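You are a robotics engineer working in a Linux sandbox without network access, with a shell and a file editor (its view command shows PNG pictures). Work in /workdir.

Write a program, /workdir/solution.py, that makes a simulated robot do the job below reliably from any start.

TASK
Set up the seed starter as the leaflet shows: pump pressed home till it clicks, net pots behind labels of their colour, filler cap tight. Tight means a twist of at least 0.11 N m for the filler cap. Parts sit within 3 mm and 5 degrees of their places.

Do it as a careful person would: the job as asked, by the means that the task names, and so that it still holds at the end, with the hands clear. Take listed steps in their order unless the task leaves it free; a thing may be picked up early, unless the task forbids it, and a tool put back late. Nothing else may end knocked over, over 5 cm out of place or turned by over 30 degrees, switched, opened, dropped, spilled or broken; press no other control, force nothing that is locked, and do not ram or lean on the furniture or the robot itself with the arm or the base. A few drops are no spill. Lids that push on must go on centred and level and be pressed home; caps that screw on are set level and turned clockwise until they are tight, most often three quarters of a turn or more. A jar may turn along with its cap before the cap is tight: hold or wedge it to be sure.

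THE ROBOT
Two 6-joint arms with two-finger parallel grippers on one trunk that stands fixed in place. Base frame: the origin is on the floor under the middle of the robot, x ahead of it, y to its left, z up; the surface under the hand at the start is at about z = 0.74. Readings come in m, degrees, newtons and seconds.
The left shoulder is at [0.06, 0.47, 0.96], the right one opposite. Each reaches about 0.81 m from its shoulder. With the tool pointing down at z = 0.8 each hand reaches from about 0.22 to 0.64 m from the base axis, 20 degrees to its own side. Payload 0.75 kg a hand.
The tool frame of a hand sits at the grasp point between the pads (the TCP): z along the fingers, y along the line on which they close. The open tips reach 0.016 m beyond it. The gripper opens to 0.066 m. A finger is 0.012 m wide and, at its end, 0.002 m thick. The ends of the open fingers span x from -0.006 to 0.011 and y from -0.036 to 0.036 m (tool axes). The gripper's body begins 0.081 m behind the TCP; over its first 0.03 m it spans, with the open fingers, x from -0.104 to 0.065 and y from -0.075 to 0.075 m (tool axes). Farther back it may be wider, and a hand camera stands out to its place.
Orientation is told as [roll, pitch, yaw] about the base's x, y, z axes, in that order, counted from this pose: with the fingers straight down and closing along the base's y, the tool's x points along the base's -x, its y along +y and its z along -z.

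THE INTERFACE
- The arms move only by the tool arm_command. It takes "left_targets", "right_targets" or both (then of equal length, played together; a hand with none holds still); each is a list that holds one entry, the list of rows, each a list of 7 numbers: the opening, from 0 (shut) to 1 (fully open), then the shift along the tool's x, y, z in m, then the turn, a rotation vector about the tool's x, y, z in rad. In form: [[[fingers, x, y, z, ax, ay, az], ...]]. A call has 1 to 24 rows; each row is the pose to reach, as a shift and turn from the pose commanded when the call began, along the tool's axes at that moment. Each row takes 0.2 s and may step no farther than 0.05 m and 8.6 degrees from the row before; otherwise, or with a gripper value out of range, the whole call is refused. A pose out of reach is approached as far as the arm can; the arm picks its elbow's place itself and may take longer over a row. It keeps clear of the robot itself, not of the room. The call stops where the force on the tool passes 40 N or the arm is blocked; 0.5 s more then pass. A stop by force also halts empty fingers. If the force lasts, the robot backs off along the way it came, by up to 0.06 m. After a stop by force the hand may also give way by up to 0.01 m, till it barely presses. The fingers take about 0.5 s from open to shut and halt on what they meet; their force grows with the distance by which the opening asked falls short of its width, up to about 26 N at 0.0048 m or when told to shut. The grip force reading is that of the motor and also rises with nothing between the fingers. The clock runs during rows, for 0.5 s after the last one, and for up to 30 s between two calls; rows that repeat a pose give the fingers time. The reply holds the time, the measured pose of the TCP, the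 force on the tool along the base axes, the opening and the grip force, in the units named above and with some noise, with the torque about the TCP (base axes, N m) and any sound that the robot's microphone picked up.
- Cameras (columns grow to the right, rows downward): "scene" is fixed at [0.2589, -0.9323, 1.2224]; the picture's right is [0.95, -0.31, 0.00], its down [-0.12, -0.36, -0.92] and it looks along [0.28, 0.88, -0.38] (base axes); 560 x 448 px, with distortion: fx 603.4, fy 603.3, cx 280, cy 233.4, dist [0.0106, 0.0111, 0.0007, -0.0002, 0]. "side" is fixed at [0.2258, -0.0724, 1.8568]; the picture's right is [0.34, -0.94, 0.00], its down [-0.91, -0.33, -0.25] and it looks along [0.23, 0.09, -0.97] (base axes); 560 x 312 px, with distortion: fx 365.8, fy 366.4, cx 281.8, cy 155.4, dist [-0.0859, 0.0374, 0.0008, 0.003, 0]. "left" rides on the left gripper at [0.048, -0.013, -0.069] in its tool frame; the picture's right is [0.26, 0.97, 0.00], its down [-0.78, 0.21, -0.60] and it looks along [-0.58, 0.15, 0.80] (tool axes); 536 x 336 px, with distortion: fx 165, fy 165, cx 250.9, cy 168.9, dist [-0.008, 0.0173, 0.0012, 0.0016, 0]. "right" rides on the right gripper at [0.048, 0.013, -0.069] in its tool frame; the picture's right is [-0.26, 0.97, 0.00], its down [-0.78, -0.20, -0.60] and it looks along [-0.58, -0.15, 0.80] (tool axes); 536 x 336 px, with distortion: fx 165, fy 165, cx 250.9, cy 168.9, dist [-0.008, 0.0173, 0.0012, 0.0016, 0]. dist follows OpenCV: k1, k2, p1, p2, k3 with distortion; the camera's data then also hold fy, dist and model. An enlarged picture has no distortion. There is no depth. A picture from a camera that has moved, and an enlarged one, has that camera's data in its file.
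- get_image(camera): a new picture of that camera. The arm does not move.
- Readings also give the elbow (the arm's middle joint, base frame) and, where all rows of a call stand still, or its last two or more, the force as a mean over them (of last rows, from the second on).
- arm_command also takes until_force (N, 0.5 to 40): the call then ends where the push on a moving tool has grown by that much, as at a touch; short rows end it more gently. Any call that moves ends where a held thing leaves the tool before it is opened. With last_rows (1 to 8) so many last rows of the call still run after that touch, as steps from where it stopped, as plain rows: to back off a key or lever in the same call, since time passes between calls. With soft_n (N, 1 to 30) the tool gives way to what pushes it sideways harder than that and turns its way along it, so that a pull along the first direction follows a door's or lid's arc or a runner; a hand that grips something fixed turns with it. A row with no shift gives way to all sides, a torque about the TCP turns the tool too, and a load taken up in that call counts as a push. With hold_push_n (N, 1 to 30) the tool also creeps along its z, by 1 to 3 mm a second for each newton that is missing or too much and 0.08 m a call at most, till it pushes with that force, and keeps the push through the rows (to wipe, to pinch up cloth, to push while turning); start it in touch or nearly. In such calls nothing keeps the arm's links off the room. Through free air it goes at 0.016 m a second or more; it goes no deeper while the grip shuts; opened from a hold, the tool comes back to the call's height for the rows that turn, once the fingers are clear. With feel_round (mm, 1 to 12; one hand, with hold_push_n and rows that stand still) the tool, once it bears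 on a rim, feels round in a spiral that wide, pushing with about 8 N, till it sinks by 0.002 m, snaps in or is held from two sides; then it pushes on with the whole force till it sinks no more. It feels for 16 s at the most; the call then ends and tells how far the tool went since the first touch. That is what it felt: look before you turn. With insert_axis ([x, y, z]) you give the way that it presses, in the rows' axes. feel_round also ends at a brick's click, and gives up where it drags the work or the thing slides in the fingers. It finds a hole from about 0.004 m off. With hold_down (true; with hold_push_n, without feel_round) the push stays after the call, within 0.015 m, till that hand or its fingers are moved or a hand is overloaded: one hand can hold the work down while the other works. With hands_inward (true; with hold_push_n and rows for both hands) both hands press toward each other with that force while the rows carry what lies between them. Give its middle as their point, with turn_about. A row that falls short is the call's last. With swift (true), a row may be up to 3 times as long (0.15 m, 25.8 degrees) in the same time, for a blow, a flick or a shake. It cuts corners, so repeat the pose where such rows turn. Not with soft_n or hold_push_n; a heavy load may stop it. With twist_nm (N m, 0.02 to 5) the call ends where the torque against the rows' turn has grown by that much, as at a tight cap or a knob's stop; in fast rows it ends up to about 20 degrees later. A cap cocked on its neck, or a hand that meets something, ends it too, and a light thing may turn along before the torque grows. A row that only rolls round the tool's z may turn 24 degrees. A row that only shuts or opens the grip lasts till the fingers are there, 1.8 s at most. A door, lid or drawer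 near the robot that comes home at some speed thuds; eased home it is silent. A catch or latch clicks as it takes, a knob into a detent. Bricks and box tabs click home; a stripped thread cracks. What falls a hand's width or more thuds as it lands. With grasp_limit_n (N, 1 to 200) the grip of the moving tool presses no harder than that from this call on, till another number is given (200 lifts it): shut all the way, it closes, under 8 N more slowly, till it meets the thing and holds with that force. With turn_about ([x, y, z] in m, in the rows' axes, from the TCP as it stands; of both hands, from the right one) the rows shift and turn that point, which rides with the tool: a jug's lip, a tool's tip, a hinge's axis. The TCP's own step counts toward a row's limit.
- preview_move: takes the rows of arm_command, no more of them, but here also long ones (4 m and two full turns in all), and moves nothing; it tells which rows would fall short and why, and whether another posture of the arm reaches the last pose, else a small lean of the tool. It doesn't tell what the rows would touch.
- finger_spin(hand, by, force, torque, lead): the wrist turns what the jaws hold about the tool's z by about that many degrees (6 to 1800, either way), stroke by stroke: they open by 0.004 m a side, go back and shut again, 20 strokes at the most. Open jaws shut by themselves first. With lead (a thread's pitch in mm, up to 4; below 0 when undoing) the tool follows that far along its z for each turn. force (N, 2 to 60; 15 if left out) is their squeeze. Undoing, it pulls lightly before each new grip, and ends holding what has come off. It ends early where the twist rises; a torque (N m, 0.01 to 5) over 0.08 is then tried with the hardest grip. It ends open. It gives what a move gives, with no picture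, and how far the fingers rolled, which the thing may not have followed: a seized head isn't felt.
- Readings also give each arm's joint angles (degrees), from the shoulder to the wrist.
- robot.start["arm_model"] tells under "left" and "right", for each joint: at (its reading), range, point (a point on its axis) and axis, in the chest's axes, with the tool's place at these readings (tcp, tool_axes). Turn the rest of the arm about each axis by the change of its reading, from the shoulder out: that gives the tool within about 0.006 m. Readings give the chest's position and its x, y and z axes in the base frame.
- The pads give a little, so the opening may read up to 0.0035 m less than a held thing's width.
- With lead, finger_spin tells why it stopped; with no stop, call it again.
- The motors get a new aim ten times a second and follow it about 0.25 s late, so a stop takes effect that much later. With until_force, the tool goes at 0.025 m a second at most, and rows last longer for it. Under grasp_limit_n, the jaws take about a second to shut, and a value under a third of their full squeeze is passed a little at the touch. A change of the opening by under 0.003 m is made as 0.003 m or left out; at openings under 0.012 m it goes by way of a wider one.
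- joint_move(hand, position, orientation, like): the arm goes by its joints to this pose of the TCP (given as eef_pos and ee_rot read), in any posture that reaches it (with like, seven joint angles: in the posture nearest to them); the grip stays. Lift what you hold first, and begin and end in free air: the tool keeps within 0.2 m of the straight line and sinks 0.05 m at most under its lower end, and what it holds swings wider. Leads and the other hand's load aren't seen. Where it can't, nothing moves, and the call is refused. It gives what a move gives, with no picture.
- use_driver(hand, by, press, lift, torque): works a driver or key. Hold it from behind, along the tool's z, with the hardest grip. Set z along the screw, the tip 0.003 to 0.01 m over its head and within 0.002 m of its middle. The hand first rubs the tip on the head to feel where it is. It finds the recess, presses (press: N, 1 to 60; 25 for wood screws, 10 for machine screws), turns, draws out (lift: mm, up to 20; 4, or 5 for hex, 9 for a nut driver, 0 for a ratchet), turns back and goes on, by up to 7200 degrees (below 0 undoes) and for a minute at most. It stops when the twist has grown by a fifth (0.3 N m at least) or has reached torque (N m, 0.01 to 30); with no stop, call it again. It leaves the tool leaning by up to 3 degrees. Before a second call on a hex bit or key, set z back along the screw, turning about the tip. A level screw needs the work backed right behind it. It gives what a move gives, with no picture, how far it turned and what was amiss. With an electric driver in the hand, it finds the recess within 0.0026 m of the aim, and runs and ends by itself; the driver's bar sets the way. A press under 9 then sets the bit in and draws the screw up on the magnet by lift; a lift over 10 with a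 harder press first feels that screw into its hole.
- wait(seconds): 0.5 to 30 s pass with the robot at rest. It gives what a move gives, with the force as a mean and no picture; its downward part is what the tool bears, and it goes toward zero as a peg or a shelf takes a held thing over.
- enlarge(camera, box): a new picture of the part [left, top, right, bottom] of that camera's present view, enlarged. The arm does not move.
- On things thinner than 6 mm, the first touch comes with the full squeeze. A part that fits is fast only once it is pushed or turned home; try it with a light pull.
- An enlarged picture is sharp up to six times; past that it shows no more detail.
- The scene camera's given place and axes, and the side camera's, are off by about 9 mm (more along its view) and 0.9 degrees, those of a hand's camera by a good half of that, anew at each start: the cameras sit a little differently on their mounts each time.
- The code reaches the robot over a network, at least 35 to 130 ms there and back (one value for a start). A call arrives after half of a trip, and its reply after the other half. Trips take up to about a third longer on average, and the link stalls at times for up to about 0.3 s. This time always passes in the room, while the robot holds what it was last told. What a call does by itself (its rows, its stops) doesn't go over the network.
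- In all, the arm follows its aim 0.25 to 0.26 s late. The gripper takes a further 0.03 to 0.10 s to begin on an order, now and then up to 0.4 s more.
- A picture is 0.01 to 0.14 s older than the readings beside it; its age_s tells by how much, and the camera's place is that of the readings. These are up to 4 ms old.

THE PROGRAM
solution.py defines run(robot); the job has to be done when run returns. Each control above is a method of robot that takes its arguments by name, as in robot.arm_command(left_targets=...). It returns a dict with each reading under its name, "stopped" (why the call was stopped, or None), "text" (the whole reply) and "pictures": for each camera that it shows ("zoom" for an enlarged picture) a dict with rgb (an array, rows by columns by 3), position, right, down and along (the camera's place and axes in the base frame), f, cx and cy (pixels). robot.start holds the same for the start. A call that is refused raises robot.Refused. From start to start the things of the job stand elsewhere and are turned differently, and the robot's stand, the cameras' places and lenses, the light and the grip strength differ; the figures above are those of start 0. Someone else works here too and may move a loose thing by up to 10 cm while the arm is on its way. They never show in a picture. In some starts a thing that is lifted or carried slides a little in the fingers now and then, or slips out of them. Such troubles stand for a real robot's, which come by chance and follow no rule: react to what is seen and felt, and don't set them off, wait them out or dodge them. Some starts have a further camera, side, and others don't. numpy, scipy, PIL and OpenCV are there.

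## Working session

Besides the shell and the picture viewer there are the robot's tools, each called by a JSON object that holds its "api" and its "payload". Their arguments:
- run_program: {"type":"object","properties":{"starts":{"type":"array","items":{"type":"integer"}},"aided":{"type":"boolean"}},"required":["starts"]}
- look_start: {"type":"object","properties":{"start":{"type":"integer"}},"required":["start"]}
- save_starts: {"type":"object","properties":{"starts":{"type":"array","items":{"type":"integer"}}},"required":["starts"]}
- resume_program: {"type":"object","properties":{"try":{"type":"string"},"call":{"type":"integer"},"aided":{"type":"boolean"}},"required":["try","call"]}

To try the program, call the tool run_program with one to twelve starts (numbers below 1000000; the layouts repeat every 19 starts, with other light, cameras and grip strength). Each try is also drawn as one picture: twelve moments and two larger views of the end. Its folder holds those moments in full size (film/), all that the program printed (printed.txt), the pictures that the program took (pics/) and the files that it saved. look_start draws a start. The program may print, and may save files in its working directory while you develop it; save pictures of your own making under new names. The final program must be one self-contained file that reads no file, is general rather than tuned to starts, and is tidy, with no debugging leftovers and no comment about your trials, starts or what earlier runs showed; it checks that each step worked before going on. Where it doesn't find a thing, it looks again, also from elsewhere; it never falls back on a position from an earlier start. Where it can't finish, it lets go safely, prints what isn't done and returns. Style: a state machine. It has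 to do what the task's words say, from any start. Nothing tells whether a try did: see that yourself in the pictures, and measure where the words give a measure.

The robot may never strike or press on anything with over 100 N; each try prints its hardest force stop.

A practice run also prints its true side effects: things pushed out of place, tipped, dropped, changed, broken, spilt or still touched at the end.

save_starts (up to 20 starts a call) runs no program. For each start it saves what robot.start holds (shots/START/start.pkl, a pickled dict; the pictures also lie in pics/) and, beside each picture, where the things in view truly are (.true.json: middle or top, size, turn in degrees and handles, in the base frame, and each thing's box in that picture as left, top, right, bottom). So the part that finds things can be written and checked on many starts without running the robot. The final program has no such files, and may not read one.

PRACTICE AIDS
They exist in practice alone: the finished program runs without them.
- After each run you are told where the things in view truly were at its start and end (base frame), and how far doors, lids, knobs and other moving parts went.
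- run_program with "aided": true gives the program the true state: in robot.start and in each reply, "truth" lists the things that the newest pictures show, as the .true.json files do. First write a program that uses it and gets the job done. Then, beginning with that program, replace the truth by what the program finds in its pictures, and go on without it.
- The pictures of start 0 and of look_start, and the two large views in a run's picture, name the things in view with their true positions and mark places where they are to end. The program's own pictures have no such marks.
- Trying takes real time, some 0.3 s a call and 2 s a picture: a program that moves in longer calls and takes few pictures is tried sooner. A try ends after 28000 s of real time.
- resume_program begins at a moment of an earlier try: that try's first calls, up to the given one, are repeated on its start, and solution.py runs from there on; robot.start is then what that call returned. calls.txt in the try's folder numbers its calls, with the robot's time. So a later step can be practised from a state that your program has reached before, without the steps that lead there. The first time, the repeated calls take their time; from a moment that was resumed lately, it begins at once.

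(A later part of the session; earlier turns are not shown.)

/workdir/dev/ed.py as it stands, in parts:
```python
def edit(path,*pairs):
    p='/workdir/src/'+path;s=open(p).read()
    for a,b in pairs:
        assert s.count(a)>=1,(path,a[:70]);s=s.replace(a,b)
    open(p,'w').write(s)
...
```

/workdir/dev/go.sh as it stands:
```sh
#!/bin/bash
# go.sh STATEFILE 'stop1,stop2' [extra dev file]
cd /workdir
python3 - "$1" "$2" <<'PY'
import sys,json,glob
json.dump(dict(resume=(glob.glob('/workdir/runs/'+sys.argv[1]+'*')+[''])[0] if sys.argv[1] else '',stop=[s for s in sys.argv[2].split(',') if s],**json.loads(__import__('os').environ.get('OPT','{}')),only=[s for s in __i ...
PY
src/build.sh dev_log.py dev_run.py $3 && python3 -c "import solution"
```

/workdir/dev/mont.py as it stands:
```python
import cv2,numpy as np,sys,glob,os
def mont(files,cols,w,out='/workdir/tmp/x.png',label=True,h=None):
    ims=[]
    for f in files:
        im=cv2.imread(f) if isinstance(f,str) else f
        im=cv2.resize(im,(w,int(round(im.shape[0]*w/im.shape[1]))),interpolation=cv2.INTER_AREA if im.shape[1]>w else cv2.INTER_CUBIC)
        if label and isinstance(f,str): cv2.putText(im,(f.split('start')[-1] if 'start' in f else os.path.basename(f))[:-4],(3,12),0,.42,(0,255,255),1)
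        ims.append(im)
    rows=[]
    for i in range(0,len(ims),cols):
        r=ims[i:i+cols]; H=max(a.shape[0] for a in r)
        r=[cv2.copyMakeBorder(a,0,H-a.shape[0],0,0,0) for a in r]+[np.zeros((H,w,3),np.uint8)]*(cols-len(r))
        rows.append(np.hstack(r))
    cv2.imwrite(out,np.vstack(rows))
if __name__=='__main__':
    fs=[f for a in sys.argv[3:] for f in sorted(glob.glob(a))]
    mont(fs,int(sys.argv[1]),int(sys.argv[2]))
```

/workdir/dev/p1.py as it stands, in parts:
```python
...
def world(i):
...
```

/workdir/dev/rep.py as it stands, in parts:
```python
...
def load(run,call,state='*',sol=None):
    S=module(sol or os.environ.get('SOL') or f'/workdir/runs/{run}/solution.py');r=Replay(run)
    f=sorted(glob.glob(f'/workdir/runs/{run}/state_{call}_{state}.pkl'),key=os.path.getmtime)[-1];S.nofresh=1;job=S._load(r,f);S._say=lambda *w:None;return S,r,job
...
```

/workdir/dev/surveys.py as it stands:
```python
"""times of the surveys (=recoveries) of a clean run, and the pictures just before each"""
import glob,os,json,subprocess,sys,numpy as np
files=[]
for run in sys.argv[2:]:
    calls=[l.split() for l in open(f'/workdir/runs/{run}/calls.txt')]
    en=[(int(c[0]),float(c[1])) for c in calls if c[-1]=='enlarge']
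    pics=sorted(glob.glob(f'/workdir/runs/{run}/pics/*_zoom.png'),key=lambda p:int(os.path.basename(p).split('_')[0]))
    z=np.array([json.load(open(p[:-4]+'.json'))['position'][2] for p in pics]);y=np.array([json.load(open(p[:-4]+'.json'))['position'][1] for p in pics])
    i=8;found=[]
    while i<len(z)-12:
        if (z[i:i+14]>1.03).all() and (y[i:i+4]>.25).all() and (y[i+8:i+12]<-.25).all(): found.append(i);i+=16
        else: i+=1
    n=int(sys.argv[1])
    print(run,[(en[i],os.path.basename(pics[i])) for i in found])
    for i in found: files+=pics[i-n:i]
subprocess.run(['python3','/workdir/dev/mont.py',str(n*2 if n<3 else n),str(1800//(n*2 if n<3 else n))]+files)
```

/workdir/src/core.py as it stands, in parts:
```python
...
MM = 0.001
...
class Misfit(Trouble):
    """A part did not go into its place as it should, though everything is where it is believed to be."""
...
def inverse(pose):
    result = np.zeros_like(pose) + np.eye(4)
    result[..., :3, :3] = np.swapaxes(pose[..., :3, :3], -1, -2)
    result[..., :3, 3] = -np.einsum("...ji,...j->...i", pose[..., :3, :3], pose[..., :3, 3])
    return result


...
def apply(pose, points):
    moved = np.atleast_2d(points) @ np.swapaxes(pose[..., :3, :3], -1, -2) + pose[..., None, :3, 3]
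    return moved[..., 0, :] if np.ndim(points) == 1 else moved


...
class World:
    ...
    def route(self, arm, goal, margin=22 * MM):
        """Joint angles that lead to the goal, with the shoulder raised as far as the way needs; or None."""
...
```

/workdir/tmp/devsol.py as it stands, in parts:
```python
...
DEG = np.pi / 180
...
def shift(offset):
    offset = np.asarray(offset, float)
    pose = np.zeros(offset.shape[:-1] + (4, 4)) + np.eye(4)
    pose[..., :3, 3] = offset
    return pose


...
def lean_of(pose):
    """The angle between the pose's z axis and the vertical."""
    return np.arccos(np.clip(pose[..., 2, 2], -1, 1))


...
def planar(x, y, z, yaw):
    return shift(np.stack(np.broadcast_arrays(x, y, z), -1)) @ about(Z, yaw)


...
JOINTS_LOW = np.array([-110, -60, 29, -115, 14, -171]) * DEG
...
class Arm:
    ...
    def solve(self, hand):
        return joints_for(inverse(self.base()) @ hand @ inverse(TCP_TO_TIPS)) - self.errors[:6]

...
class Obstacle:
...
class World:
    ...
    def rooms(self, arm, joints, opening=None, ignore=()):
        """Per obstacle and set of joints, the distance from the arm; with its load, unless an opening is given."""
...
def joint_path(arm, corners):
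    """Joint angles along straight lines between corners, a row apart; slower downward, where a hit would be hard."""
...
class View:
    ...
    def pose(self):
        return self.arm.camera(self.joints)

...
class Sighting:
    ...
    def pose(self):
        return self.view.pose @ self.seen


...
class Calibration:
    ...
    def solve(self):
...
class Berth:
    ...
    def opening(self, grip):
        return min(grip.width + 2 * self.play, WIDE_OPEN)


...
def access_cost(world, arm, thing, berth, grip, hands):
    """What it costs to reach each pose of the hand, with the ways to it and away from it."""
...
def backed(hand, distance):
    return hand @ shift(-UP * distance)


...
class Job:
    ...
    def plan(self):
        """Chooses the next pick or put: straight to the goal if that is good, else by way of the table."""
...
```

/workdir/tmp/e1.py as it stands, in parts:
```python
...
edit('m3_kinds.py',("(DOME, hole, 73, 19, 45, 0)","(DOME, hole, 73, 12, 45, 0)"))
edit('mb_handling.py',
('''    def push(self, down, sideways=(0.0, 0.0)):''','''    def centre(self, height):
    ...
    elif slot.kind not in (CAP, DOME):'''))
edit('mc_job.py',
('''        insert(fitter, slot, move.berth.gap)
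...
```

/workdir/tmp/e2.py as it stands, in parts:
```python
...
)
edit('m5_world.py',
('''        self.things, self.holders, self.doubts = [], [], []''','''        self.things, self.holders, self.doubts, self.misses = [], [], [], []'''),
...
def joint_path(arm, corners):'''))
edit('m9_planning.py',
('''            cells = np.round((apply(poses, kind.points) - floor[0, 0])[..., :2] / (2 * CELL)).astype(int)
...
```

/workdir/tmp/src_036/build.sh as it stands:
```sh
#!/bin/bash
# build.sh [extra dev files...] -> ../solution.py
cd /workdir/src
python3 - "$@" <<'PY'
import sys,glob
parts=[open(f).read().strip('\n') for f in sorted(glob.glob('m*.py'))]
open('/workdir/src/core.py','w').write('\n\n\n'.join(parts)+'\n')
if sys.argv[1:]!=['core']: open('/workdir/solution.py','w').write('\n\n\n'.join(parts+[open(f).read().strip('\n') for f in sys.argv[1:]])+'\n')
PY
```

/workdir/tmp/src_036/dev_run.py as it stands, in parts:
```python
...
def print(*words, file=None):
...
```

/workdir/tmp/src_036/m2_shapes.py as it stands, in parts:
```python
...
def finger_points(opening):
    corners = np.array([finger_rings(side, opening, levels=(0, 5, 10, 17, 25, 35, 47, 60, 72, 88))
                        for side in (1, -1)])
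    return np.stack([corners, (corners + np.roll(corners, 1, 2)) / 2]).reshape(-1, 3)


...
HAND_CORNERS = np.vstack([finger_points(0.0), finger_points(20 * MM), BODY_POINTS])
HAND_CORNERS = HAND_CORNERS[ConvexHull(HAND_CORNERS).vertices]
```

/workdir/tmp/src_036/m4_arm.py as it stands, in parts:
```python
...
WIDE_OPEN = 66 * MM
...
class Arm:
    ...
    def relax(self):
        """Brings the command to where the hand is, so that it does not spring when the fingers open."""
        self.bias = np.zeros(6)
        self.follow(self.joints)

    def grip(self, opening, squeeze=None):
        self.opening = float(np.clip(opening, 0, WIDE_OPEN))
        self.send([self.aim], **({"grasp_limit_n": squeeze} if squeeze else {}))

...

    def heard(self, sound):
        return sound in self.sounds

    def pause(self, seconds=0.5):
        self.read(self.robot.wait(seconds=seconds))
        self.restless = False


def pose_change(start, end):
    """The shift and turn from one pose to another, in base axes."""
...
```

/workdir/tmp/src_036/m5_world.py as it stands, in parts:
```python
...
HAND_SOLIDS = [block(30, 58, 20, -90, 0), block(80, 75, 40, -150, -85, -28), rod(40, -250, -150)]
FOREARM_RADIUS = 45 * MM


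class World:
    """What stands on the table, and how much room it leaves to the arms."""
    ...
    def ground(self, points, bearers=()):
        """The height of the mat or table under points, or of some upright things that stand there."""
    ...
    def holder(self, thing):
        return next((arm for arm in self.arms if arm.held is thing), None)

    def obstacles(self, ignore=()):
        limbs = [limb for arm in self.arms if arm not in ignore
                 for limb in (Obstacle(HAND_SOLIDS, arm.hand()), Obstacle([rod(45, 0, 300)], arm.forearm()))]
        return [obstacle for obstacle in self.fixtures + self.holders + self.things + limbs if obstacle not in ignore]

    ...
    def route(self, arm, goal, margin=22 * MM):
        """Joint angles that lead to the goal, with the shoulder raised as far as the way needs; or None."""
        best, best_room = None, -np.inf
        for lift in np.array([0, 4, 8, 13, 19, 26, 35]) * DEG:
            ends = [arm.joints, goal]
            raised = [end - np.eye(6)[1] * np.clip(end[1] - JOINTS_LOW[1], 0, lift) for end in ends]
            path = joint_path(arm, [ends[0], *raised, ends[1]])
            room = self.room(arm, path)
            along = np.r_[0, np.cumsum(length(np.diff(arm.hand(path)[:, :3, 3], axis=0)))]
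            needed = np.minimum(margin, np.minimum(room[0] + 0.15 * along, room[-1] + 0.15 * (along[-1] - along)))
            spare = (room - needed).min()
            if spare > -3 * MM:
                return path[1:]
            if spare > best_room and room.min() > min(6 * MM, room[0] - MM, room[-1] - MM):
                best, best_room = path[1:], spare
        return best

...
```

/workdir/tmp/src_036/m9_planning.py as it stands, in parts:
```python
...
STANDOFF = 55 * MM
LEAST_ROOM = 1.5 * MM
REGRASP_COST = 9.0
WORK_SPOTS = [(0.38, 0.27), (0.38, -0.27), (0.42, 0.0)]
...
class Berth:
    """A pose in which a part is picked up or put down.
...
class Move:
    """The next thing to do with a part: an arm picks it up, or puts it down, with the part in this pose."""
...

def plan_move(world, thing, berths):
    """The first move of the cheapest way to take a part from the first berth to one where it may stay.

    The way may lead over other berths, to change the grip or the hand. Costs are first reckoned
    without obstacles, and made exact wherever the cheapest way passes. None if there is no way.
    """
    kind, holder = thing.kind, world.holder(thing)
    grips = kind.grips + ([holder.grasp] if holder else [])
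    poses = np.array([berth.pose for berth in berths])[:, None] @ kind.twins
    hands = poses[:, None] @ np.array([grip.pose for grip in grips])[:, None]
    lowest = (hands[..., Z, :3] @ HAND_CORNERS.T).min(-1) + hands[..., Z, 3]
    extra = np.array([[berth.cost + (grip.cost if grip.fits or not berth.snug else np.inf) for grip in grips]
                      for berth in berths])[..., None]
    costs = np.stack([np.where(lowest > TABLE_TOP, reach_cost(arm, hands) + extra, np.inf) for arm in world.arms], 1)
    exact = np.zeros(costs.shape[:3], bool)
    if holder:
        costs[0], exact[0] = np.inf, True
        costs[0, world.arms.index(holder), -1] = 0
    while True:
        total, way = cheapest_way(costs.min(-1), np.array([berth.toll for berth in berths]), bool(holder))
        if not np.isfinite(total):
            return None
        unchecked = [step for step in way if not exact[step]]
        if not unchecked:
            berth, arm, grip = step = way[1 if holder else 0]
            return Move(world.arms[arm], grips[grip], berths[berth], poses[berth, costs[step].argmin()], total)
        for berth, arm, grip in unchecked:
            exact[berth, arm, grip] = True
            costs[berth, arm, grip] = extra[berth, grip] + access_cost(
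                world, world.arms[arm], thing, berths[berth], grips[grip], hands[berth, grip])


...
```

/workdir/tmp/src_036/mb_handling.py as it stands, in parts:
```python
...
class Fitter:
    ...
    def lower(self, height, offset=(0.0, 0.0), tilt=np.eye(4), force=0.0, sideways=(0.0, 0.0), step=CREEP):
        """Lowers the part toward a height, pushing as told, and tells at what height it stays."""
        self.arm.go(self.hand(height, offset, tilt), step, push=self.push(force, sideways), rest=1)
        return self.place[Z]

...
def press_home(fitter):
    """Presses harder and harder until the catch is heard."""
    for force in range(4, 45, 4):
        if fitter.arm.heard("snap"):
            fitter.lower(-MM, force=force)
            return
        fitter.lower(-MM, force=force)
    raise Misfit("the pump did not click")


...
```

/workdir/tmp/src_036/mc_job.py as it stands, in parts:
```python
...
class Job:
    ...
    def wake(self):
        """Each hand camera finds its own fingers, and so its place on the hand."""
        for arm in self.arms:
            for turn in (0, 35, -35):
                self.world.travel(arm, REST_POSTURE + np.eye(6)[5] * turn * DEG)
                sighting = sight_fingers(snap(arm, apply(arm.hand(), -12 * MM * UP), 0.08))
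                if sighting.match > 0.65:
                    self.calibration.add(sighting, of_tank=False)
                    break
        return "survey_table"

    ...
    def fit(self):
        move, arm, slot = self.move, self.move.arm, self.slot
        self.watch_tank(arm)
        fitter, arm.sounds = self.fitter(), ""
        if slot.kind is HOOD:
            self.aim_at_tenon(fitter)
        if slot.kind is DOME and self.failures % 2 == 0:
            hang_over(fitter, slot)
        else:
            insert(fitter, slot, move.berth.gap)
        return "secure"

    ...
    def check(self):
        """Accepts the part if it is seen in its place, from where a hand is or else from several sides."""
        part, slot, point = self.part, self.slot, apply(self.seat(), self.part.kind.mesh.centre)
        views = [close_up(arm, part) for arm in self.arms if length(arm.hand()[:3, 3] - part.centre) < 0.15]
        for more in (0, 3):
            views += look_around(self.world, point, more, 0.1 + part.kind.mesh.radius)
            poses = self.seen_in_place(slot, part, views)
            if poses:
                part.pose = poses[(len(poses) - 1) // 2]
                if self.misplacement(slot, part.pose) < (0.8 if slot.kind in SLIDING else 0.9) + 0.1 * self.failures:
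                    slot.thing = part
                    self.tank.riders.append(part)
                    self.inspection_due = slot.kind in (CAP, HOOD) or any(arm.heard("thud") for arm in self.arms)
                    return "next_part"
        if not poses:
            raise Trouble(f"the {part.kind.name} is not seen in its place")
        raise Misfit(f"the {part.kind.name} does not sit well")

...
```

View /workdir/tmp/x.png

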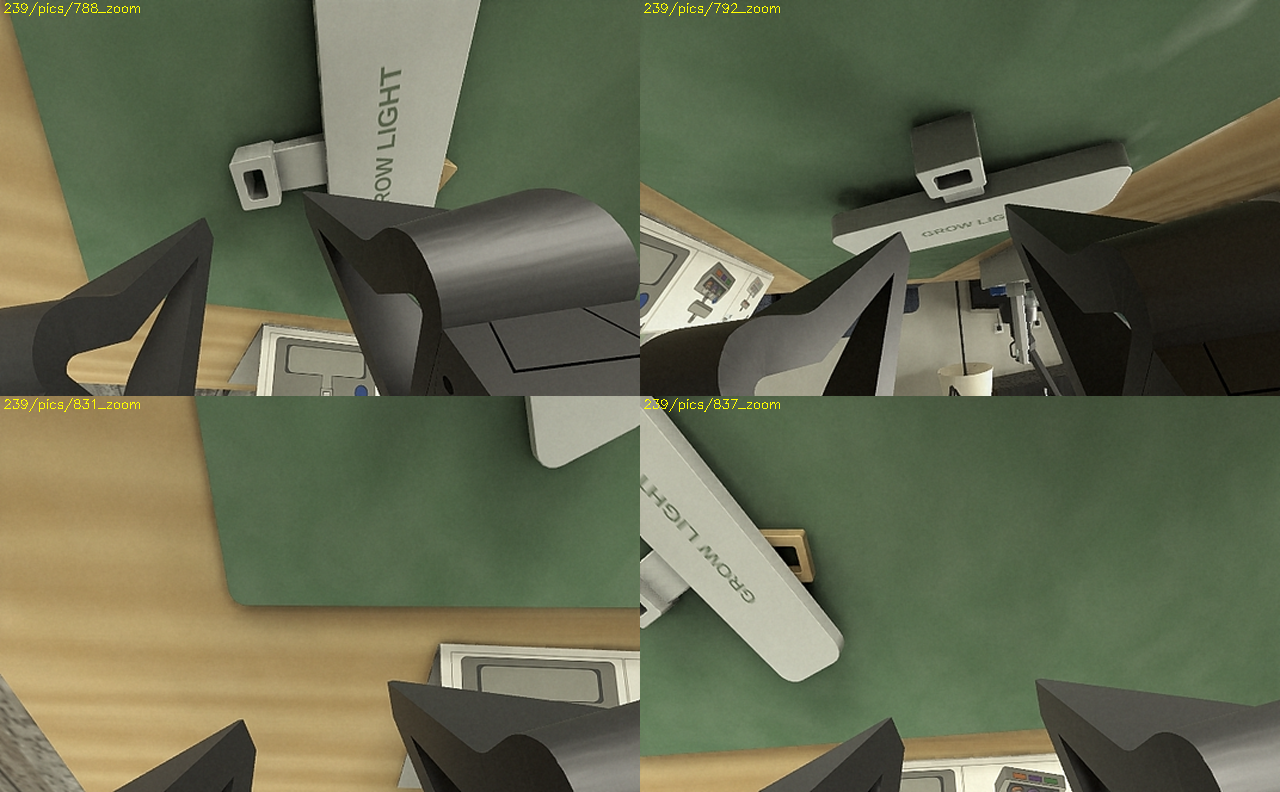

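```bash
cd /workdir
python3 dev/surveys.py 2 036_start244; cp tmp/x.png tmp/x1.png; python3 dev/mont.py 4 400 runs/036_start260/pics/{243,248,249,277,284,304,311,426}_zoom.png; cp tmp/x.png tmp/x2.png; grep -c . runs/036_start255/calls.txt; grep -n "heard\|snap" runs/029_start19[0146]/trace.txt | head -8; grep -h -B8 -A2 "snap" runs/029_start190/trace.txt | cut -c1-120
```

```text
036_start244 [((576, 855.1), '627_zoom.png'), ((668, 1007.7), '722_zoom.png'), ((760, 1162.0), '817_zoom.png'), ((850, 1303.2), '909_zoom.png'), ((942, 1454.6), '1003_zoom.png')]
1117
runs/029_start190/trace.txt:59:     lower to -1.0 20 -> [-0.1 -0.4  1.5] [-2.7, 3.5, 16.9]  snap
runs/029_start191/trace.txt:60:     lower to -1.0 24 -> [-1.4  0.2  0.9] [1.2, -0.8, 19.0]  snap
runs/029_start194/trace.txt:63:     lower to -1.0 32 -> [ 1.2  0.3 -4.3] [0.4, 1.4, 20.6]  snap
runs/029_start196/trace.txt:96:     lower to -1.0 20 -> [0.2 0.1 1.1] [-0.8, 1.5, 18.0]  snap
     sight #208 tank m0.93 s0.55 t0.96 [0.  0.1 0.1] [-0.   0.  -0.1]
     lower to 3.0  -> [-0.5  0.2  3.3] [0.0, 0.8, 1.0]  
     lower to -0.5  -> [-0.3  0.1  2.5] [-1.4, 4.5, 4.7]  
#214 t355 secure pump 
     lower to -1.0 4 -> [ 0.1 -0.8  2.4] [0.9, -1.9, 10.3]  
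     lower to -1.0 8 -> [ 0.  -0.9  2.5] [-1.6, 4.5, 7.8]  
     lower to -1.0 12 -> [-0.  -0.8  2.5] [-1.3, 3.1, 10.4]  
     lower to -1.0 16 -> [ 0.  -0.9  2.3] [-0.1, -1.5, 16.0]  
     lower to -1.0 20 -> [-0.1 -0.4  1.5] [-2.7, 3.5, 16.9]  snap
     lower to -1.0 24 -> [-0.1 -0.4  1.5] [0.3, 1.0, 21.5]  
#224 t367 check pump 
```

View /workdir/tmp/x1.png

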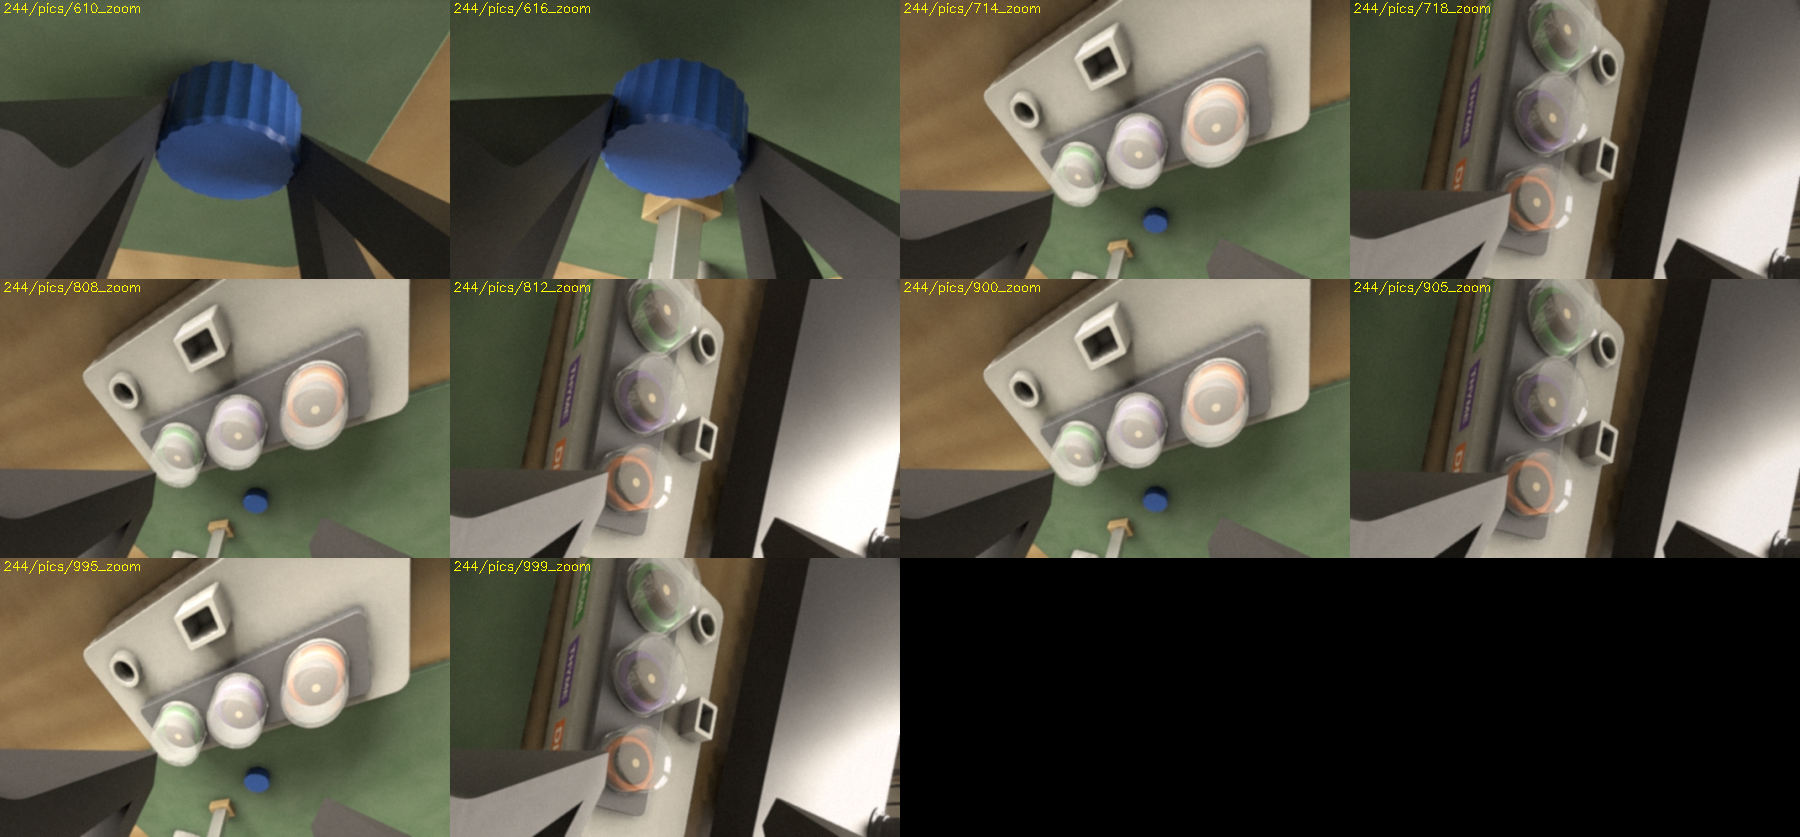

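View /workdir/tmp/x2.png

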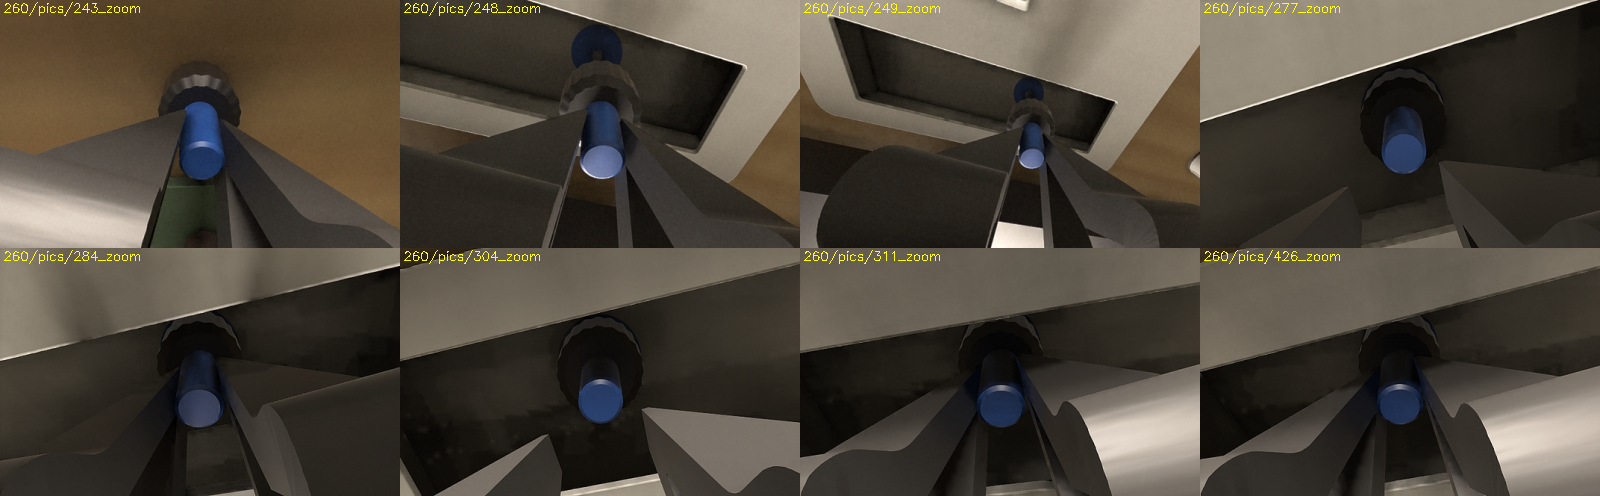

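```bash
cd /workdir
cd dev; python3 - <<'E'
from ed import edit
edit('m4_arm.py',('''    def heard(self, sound):
        return sound in self.sounds

''',''))
edit('m5_world.py',('''    def obstacles(self, ignore=()):
''','''    def heard(self, sound):
        return any(sound in arm.sounds for arm in self.arms)

    def forget_sounds(self):
        for arm in self.arms:
            arm.sounds = ""

    def obstacles(self, ignore=()):
'''))
edit('mb_handling.py',('''    """Presses harder and harder until the catch is heard."""
    for force in range(4, 45, 4):
        if fitter.arm.heard("snap"):
            fitter.lower(-MM, force=force)
            return
        fitter.lower(-MM, force=force)
    raise Misfit("the pump did not click")
''','''    """Presses harder and harder until the catch is heard, and once more, or until the robot stops on the force."""
    for force in range(4, 65, 4):
        clicked = fitter.world.heard("snap")
        fitter.lower(-MM, force=force)
        if clicked or fitter.arm.reply["stopped"]:
            break
    fitter.arm.relax()
    if not fitter.world.heard("snap"):
        raise Misfit("the pump did not click")
'''))
edit('mc_job.py',('''        fitter, arm.sounds = self.fitter(), ""
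''','''        self.world.forget_sounds()
        fitter = self.fitter()
'''),('''any(arm.heard("thud") for arm in self.arms)''','''self.world.heard("thud")'''),
('''        for arm in self.arms:
            arm.sounds = ""
''','''        self.world.forget_sounds()
'''))
edit('m9_planning.py',('''def plan_move(world, thing, berths):
''','''def finger_lift(world, hands, width):
    """How far the hand has to stay over each pose for its fingers to keep clear of the mat and the table."""
    tips = apply(hands, finger_points(width))
    return (world.ground(tips) + LEAST_ROOM + 0.5 * MM - tips[..., Z]).max(-1).clip(0, MOST_LIFT)


def plan_move(world, thing, berths):
'''),('''    without obstacles, and made exact wherever the cheapest way passes. None if there is no way.
''','''    without obstacles, and made exact wherever the cheapest way passes. None if there is no way.
    A part that sits too deep in the fingers to be set down is let go a little above the table.
'''),('''    lowest = (hands[..., Z, :3] @ HAND_CORNERS.T).min(-1) + hands[..., Z, 3]
    extra = np.array([[berth.cost + (grip.cost if grip.fits or not berth.snug else np.inf) for grip in grips]
                      for berth in berths])[..., None]
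''','''    lifts = np.zeros(hands.shape[:3])
    if holder:
        lifts[:, -1] = finger_lift(world, hands[:, -1], min(holder.grasp.width + 2 * Berth.play, WIDE_OPEN))
        hands[..., Z, 3] += lifts
    lowest = (hands[..., Z, :3] @ HAND_CORNERS.T).min(-1) + hands[..., Z, 3]
    extra = np.array([[berth.cost + (grip.cost if grip.fits or not berth.snug else np.inf) for grip in grips]
                      for berth in berths])[..., None] + 1500 * lifts
'''),('''            return Move(world.arms[arm], grips[grip], berths[berth], poses[berth, costs[step].argmin()], total)
''','''            pose = hands[berth, grip, costs[step].argmin()] @ inverse(grips[grip].pose)
            return Move(world.arms[arm], grips[grip], berths[berth], pose, total)
'''),('''LEAST_ROOM = 1.5 * MM
''','''LEAST_ROOM, MOST_LIFT = 1.5 * MM, 25 * MM
'''))
E
cd ..; grep -n "heard\|sounds" src/m*.py src/dev_*.py | cut -c1-130; grep -n "def finger_points" -A8 src/m2_shapes.py; grep -n "HAND_CORNERS =" src/m*.py; grep -n "filler cap" runs/027_start168/trace.txt | grep -v sight | head; python3 - <<'E'
import json,numpy as np
for n in (610,616):
    print(json.load(open(f'/workdir/runs/036_start244/pics/{n}_zoom.json')))
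E
```

```text
src/m4_arm.py:81:        self.bias, self.sounds = np.zeros(6), ""
src/m4_arm.py:91:        self.sounds += str(reply.get("heard", ""))
src/m5_world.py:102:    def heard(self, sound):
src/m5_world.py:103:        return any(sound in arm.sounds for arm in self.arms)
src/m5_world.py:105:    def forget_sounds(self):
src/m5_world.py:107:            arm.sounds = ""
src/mb_handling.py:201:    """Presses harder and harder until the catch is heard, and once more, or until the robot stops on the f
src/mb_handling.py:203:        clicked = fitter.world.heard("snap")
src/mb_handling.py:208:    if not fitter.world.heard("snap"):
src/mc_job.py:343:        self.world.forget_sounds()
src/mc_job.py:395:                    self.inspection_due = slot.kind in (CAP, HOOD) or self.world.heard("thud")
src/mc_job.py:464:        self.world.forget_sounds()
src/dev_run.py:36:        arm.__dict__.setdefault("sounds", "")
src/dev_run.py:87:    _say("     lower to %.1f" % (height / MM), named.get("force", ""), "->", (self.place / MM).round(1), self.ar
133:def finger_points(opening):
134-    corners = np.array([finger_rings(side, opening, levels=(0, 5, 10, 17, 25, 35, 47, 60, 72, 88))
135-                        for side in (1, -1)])
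136-    return np.stack([corners, (corners + np.roll(corners, 1, 2)) / 2]).reshape(-1, 3)
137-
138-
139-# Per depth behind the tip: the finger's extent along x, and its inner and outer face.
140-FINGER = [(0, -5.1, 5.1, 0, 1.9), (48, -23.8, 14.7, 5.1, 23.2), (60, -29.8, 24.2, 6.7, 25.9),
141-          (70, -29.8, 24.2, 7.7, 25.9), (74, -24, 16, 7.7, 25.9), (91, -24, 16, 7.7, 25.9)]
src/m2_shapes.py:145:HAND_CORNERS = np.vstack([finger_points(0.0), finger_points(20 * MM), BODY_POINTS])
src/m2_shapes.py:146:HAND_CORNERS = HAND_CORNERS[ConvexHull(HAND_CORNERS).vertices]
298:#537 t819 plan filler cap 
299:#537 t819 pick filler cap left lean 29 w34 cost 25.6
304:#549 t842 plan filler cap 
305:#549 t842 carry filler cap left lean 29 w34 cost 22.7
308:#553 t850 put_down filler cap 
310:#560 t859 plan filler cap 
311:#560 t859 pick filler cap right lean 0 w34 cost 10.4
313:#561 t864 recover filler cap 
314:#561 t864 survey_table filler cap 
315:#612 t923 find_tank filler cap 
{'position': [0.4269, 0.2516, 0.8088], 'right': [-0.9961, 0.0285, -0.084], 'down': [-0.0651, 0.408, 0.9106], 'along': [0.0602, 0.9125, -0.4046], 'f': 420.2, 'cx': 250.7, 'cy': 249.9, 'age_s': 0.053}
{'position': [0.4488, 0.0427, 0.8355], 'right': [0.8791, 0.4464, -0.1674], 'down': [0.328, -0.3116, 0.8918], 'along': [0.3458, -0.8388, -0.4203], 'f': 423.3, 'cx': 246.8, 'cy': 249.2, 'age_s': 0.033}
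```

```bash
cd /workdir; dev/go.sh '' '' >/dev/null; cp solution.py tmp/devsol.py; cp tmp/solution_036.py solution.py; cat > dev/route.py <<'E'
import rep,sys,glob,os,numpy as np,time
S,r,job=rep.load('027_start168',560,'pick',sol='/workdir/tmp/devsol.py');w=job.world;MM,DEG=S.MM,S.DEG
w.holders=[S.Obstacle(S.POST_HOLDER,S.planar(.525,-.12,.748,-np.pi/2))]
m=job.move;arm=m.arm;w.arms[0].joints=S.REST_POSTURE;arm.opening=m.berth.opening(m.grip)
hand=S.backed(m.pose@m.grip.pose,S.STANDOFF);goal=arm.solve(hand)
print('cap',job.part.centre,'from',arm.joints/DEG,'goal',goal/DEG)
names=[getattr(getattr(o,'kind',0),'name','fix') for o in w.obstacles((arm,))]
for lift in np.array([0,4,8,13,19,26,35])*DEG:
    ends=[arm.joints,goal];raised=[e-np.eye(6)[1]*np.clip(e[1]-S.JOINTS_LOW[1],0,lift) for e in ends]
    path=S.joint_path(arm,[ends[0],*raised,ends[1]]);R=w.rooms(arm,path);k=R.min(0).argmin()
    print(round(lift/DEG),len(path),k,names[R[:,k].argmin()],(R.min(0)[-9:]/MM).round())
E
cd dev; ./L route.py
```

```text
cap [ 0.48 -0.04  0.76] from [ -0.32 -25.25 104.82   0.18  85.36  -0.17] goal [  46.51   63.28   30.16   -1.31   86.02 -162.26]
0 36 32 lamp post [35. 23. 18.  5.  3.  0.  5. 18. 14.]
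4 39 1 fix [34. 20. 14. 21. 29. 37. 33. 25. 14.]
8 42 2 fix [44. 48. 50. 49. 42. 37. 33. 25. 14.]
13 45 2 fix [50. 50. 50. 48. 41. 37. 33. 25. 14.]
19 49 2 fix [50. 50. 50. 49. 43. 37. 33. 25. 14.]
26 52 2 fix [50. 50. 50. 49. 43. 37. 33. 26. 14.]
35 60 6 fix [50. 50. 50. 49. 42. 37. 33. 25. 14.]
```

```bash
cd /workdir; cat >> dev/route.py <<'E'
    print('     start',(R.min(0)[:12]/MM).round(),R[:,k].argmin())
print(w.route(arm,goal) is None)
E
cd dev; ./L route.py; sed -n '311,313p' ../runs/027_start168/trace.txt; grep -c "no free way" ../runs/0[23]*/trace.txt ../runs/0[23]*/printed.txt | grep -v ":0"
```

```text
cap [ 0.48 -0.04  0.76] from [ -0.32 -25.25 104.82   0.18  85.36  -0.17] goal [  46.51   63.28   30.16   -1.31   86.02 -162.26]
0 36 32 lamp post [35. 23. 18.  5.  3.  0.  5. 18. 14.]
     start [50. 50. 50. 50. 50. 50. 50. 50. 50. 50. 50. 50.] 17
4 39 1 fix [34. 20. 14. 21. 29. 37. 33. 25. 14.]
     start [50. -1. 50. 50. 50. 50. 50. 50. 50. 50. 50. 50.] 1
8 42 2 fix [44. 48. 50. 49. 42. 37. 33. 25. 14.]
     start [ 50.  -1. -22.  -8.  50.  50.  50.  50.  50.  50.  50.  50.] 1
13 45 2 fix [50. 50. 50. 48. 41. 37. 33. 25. 14.]
     start [ 50. -15. -30. -24. -15.  -2.  50.  50.  50.  50.  50.  50.] 1
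19 49 2 fix [50. 50. 50. 49. 43. 37. 33. 25. 14.]
     start [ 50. -14. -30. -27. -20. -14.  -9.  -3.  50.  50.  50.  50.] 1
26 52 2 fix [50. 50. 50. 49. 43. 37. 33. 26. 14.]
     start [ 50. -15. -30. -27. -29. -20. -11.  -4.   3.  50.  50.  50.] 1
35 60 6 fix [50. 50. 50. 49. 42. 37. 33. 25. 14.]
     start [ 50. -11. -31. -27. -27. -31. -38. -27. -16.  -6.   4.  29.] 1
True
#560 t859 pick filler cap right lean 0 w34 cost 10.4
  TROUBLE pick: no free way for the right arm
#561 t864 recover filler cap 
../runs/023_start71/trace.txt:9
../runs/027_start168/trace.txt:1
../runs/033_start234/printed.txt:1
../runs/036_start244/printed.txt:5
```

```bash
cd /workdir/dev; python3 - <<'E'
from ed import edit
edit('m5_world.py',('''        """Joint angles that lead to the goal, with the shoulder raised as far as the way needs; or None."""
        best, best_room = None, -np.inf
        for lift in np.array([0, 4, 8, 13, 19, 26, 35]) * DEG:
            ends = [arm.joints, goal]
            raised = [end - np.eye(6)[1] * np.clip(end[1] - JOINTS_LOW[1], 0, lift) for end in ends]
            path = joint_path(arm, [ends[0], *raised, ends[1]])
''','''        """Joint angles that lead to the goal, with the shoulder raised as far as the way needs; or None."""
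        best, best_room, ends = None, -np.inf, [arm.joints, goal]
        for lifts in SHOULDER_LIFTS:
            over = [end - np.eye(6)[1] * np.clip(end[1] - JOINTS_LOW[1], 0, lift) for end, lift in zip(ends, lifts)]
            path = joint_path(arm, [ends[0], *over, ends[1]])
'''),('''FOREARM_RADIUS = 45 * MM
''','''FOREARM_RADIUS = 45 * MM
# How far the shoulder is raised at the start and at the end of a way, in the order in which this is tried.
SHOULDER_LIFTS = np.vstack([[0, 0], *[np.outer([4, 8, 13, 19, 26, 35], ends) for ends in ([1, 1], [0, 1], [1, 0])]]) * DEG
'''))
E
cd ..; awk 'length>120{print FILENAME": "FNR}' src/m*.py; cd dev; python3 - <<'E'
from ed import edit
edit('m5_world.py',('''SHOULDER_LIFTS = np.vstack([[0, 0], *[np.outer([4, 8, 13, 19, 26, 35], ends) for ends in ([1, 1], [0, 1], [1, 0])]]) * DEG
''','''SHOULDER_LIFTS = np.vstack([[0, 0], np.kron([(1, 1), (0, 1), (1, 0)], np.c_[[4, 8, 13, 19, 26, 35]])]) * DEG
'''))
E
cd ..; dev/go.sh '' '' >/dev/null; cp solution.py tmp/devsol.py; cp tmp/solution_036.py solution.py; cd dev; sed -i 's/^print(w.route(arm,goal) is None)/print(w.route(arm,goal) is None,(S.SHOULDER_LIFTS\/DEG).round().tolist())/' route.py; ./L route.py | tail -1
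cat > lift.py <<'E'
import rep,sys,glob,os,numpy as np,time
S,r,job=rep.load('028_start182',725,'plan',sol='/workdir/tmp/devsol.py');w=job.world;MM,DEG=S.MM,S.DEG
w.holders=[S.Obstacle(S.POST_HOLDER,S.planar(.525,-.22,.748,-np.pi/2))]
arm=w.holder(job.part);g0=arm.grasp.pose
for d in (0,1,2,4,8,15):
    arm.grasp.pose=S.shift([0,0,-d*MM])@g0;t=time.time();job.plan();m=job.move
    print(d,'cost %.1f'%m.cost,(m.pose[:3,3]/MM).round(),'lift %.1f'%((m.pose-m.berth.pose)[2,3]/MM),'lean',round(S.lean_of(m.pose)/DEG),S.access_cost(w,arm,job.part,m.berth,arm.grasp,m.pose[None]@arm.grasp.pose),'%.1fs'%(time.time()-t))
E
./L lift.py
```

```text
src/m5_world.py: 54
False [[0.0, 0.0], [4.0, 4.0], [8.0, 8.0], [13.0, 13.0], [19.0, 19.0], [26.0, 26.0], [35.0, 35.0], [0.0, 4.0], [0.0, 8.0], [0.0, 13.0], [0.0, 19.0], [0.0, 26.0], [0.0, 35.0], [4.0, 0.0], [8.0, 0.0], [13.0, 0.0], [19.0, 0.0], [26.0, 0.0], [35.0, 0.0]]
0 cost 15.1 [ 561. -396.  747.] lift 0.0 lean 0 [2.8] 2.0s
1 cost 15.9 [ 561. -396.  747.] lift 0.0 lean 0 [3.56] 2.0s
2 cost 17.4 [ 561. -396.  748.] lift 1.0 lean 0 [3.57] 1.9s
4 cost 20.4 [ 561. -396.  750.] lift 3.0 lean 0 [3.57] 1.9s
8 cost 26.4 [ 561. -396.  754.] lift 7.0 lean 0 [3.57] 2.0s
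15 cost 36.9 [ 561. -396.  761.] lift 14.0 lean 0 [3.57] 2.0s
```

```bash
cd /workdir/dev; python3 - <<'E'
from ed import edit
edit('m5_world.py',('''SHOULDER_LIFTS = np.vstack([[0, 0], np.kron([(1, 1), (0, 1), (1, 0)], np.c_[[4, 8, 13, 19, 26, 35]])]) * DEG
''','''SHOULDER_LIFTS = [(0, 0)] + [(start * lift * DEG, end * lift * DEG) for start, end in ((1, 1), (0, 1), (1, 0))
                             for lift in (4, 8, 13, 19, 26, 35)]
'''))
E
cd ..; ONLY=pump,cap,post,hood dev/go.sh '' ''
```

```text
{"resume": "", "stop": [], "only": ["pump", "cap", "post", "hood"]}
```

{"api": "run_program", "payload": {"starts": [260,258,244], "aided": true}}

```text
start 260: the program ran to its end; ended at 769 s after 498 calls; force stops 0; side effects: none; picture: runs/037_start260/film.png
truly, at the start (base frame, m): seed starter tank middle [0.629, -0.063, 0.791], turned -93.0 degrees; grow deck middle [0.413, -0.022, 0.756], turned 171.0 degrees; green net pot middle [0.51, 0.215, 0.77], turned -90.0 degrees; peat cone middle [0.512, 0.057, 0.772], turned -126.0 degrees; sprouting dome middle [0.341, -0.248, 0.759], turned -97.0 degrees; purple net pot middle [0.51, 0.29, 0.77], turned -90.0 degrees; peat cone middle [0.677, 0.285, 0.772], turned -119.0 degrees; sprouting dome middle [0.468, -0.289, 0.767], turned 157.0 degrees; orange net pot middle [0.51, 0.14, 0.77], turned -90.0 degrees; peat cone middle [0.604, 0.318, 0.772], turned 68.0 degrees; sprouting dome middle [0.261, -0.306, 0.759], turned -126.0 degrees; lamp post middle [0.525, -0.22, 0.819], turned -90.0 degrees; lamp hood middle [0.621, -0.336, 0.759], turned -88.0 degrees; water pump middle [0.422, 0.137, 0.763], turned 79.0 degrees; filler cap middle [0.435, 0.225, 0.756], turned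 -90.0 degrees; green potting mat middle [0.545, -0.04, 0.751], turned -90.0 degrees
truly, at the end (base frame, m): seed starter tank middle [0.294, -0.003, 0.783], turned -90.0 degrees; grow deck middle [0.314, -0.42, 0.748], turned 60.0 degrees; green net pot middle [0.51, 0.215, 0.77], turned -90.0 degrees; peat cone middle [0.436, 0.318, 0.772], turned -31.0 degrees; sprouting dome middle [0.341, -0.248, 0.759], turned -97.0 degrees; purple net pot middle [0.51, 0.29, 0.77], turned -90.0 degrees; peat cone middle [0.677, 0.285, 0.772], turned -119.0 degrees; sprouting dome middle [0.468, -0.289, 0.767], turned 157.0 degrees; orange net pot middle [0.51, 0.14, 0.77], turned -90.0 degrees; peat cone middle [0.604, 0.318, 0.772], turned 68.0 degrees; sprouting dome middle [0.261, -0.306, 0.759], turned -126.0 degrees; lamp post middle [0.336, -0.004, 0.873], turned -90.0 degrees; lamp hood middle [0.293, -0.004, 0.929], turned -90.0 degrees; water pump middle [0.272, -0.035, 0.771], turned 94.0 degrees; filler cap middle [0.333, 0.084, 0.81], turned 74.0 degrees

start 258: the program ran to its end; ended at 928 s after 584 calls; force stops 0; side effects: none; picture: runs/037_start258/film.png
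truly, at the start (base frame, m): seed starter tank middle [0.577, -0.04, 0.791], turned -90.0 degrees; grow deck middle [0.34, -0.078, 0.753], turned 119.0 degrees; green net pot middle [0.51, 0.215, 0.77], turned -90.0 degrees; peat cone middle [0.655, 0.152, 0.772], turned 134.0 degrees; sprouting dome middle [0.464, -0.276, 0.767], turned -172.0 degrees; purple net pot middle [0.51, 0.29, 0.77], turned -90.0 degrees; peat cone middle [0.689, 0.215, 0.772], turned -97.0 degrees; sprouting dome middle [0.343, -0.234, 0.759], turned 167.0 degrees; orange net pot middle [0.51, 0.14, 0.77], turned -90.0 degrees; peat cone middle [0.644, 0.319, 0.772], turned -149.0 degrees; sprouting dome middle [0.386, -0.361, 0.765], turned 87.0 degrees; lamp post middle [0.525, -0.22, 0.819], turned -90.0 degrees; lamp hood middle [0.629, -0.312, 0.759], turned -90.0 degrees; water pump middle [0.435, 0.135, 0.771], turned -90.0 degrees; filler cap middle [0.435, 0.225, 0.756], turned -90.0 degrees; green potting mat middle [0.545, -0.04, 0.751], turned -90.0 degrees
truly, at the end (base frame, m): seed starter tank middle [0.312, 0.003, 0.783], turned -90.0 degrees; grow deck middle [0.3, -0.398, 0.748], turned -59.0 degrees; green net pot middle [0.51, 0.215, 0.77], turned -90.0 degrees; peat cone middle [0.655, 0.152, 0.772], turned 134.0 degrees; sprouting dome middle [0.464, -0.276, 0.767], turned -172.0 degrees; purple net pot middle [0.51, 0.29, 0.77], turned -90.0 degrees; peat cone middle [0.689, 0.215, 0.772], turned -97.0 degrees; sprouting dome middle [0.343, -0.234, 0.759], turned 167.0 degrees; orange net pot middle [0.51, 0.14, 0.77], turned -90.0 degrees; peat cone middle [0.644, 0.319, 0.772], turned -149.0 degrees; sprouting dome middle [0.385, -0.361, 0.765], turned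 87.0 degrees; lamp post middle [0.353, 0.003, 0.873], turned -90.0 degrees; lamp hood middle [0.31, 0.002, 0.929], turned -90.0 degrees; water pump middle [0.29, -0.029, 0.771], turned 59.0 degrees; filler cap middle [0.349, 0.091, 0.81], turned 87.0 degrees

start 244: the program ran to its end; ended at 809 s after 530 calls; force stops 0; side effects: none; picture: runs/037_start244/film.png
truly, at the start (base frame, m): seed starter tank middle [0.602, 0.067, 0.791], turned 85.0 degrees; grow deck middle [0.394, 0.036, 0.756], turned 7.0 degrees; green net pot middle [0.51, 0.315, 0.77], turned -90.0 degrees; peat cone middle [0.672, 0.271, 0.772], turned -152.0 degrees; sprouting dome middle [0.461, -0.095, 0.767], turned 73.0 degrees; purple net pot middle [0.51, 0.39, 0.77], turned -90.0 degrees; peat cone middle [0.571, 0.49, 0.752], turned 11.0 degrees; sprouting dome middle [0.376, -0.269, 0.763], turned -128.0 degrees; orange net pot middle [0.51, 0.24, 0.77], turned -90.0 degrees; peat cone middle [0.451, 0.463, 0.764], turned -43.0 degrees; sprouting dome middle [0.301, -0.074, 0.759], turned 18.0 degrees; lamp post middle [0.525, -0.12, 0.819], turned -90.0 degrees; lamp hood middle [0.647, -0.303, 0.759], turned 144.0 degrees; water pump middle [0.435, 0.235, 0.771], turned -90.0 degrees; filler cap middle [0.435, 0.325, 0.756], turned -90.0 degrees; green potting mat middle [0.545, 0.06, 0.751], turned -90.0 degrees
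truly, at the end (base frame, m): seed starter tank middle [0.315, 0.004, 0.783], turned 92.0 degrees; grow deck middle [0.317, 0.32, 0.748], turned 60.0 degrees; green net pot middle [0.51, 0.315, 0.77], turned -90.0 degrees; peat cone middle [0.672, 0.271, 0.772], turned -152.0 degrees; sprouting dome middle [0.416, -0.361, 0.759], turned -19.0 degrees; purple net pot middle [0.51, 0.39, 0.77], turned -90.0 degrees; peat cone middle [0.571, 0.49, 0.752], turned 11.0 degrees; sprouting dome middle [0.376, -0.269, 0.763], turned -128.0 degrees; orange net pot middle [0.51, 0.24, 0.77], turned -90.0 degrees; peat cone middle [0.451, 0.463, 0.764], turned -43.0 degrees; sprouting dome middle [0.476, -0.221, 0.767], turned 19.0 degrees; lamp post middle [0.274, 0.002, 0.873], turned -88.0 degrees; lamp hood middle [0.317, 0.004, 0.929], turned 92.0 degrees; water pump middle [0.336, 0.037, 0.771], turned -84.0 degrees; filler cap middle [0.28, -0.085, 0.81], turned 102.0 degrees
```

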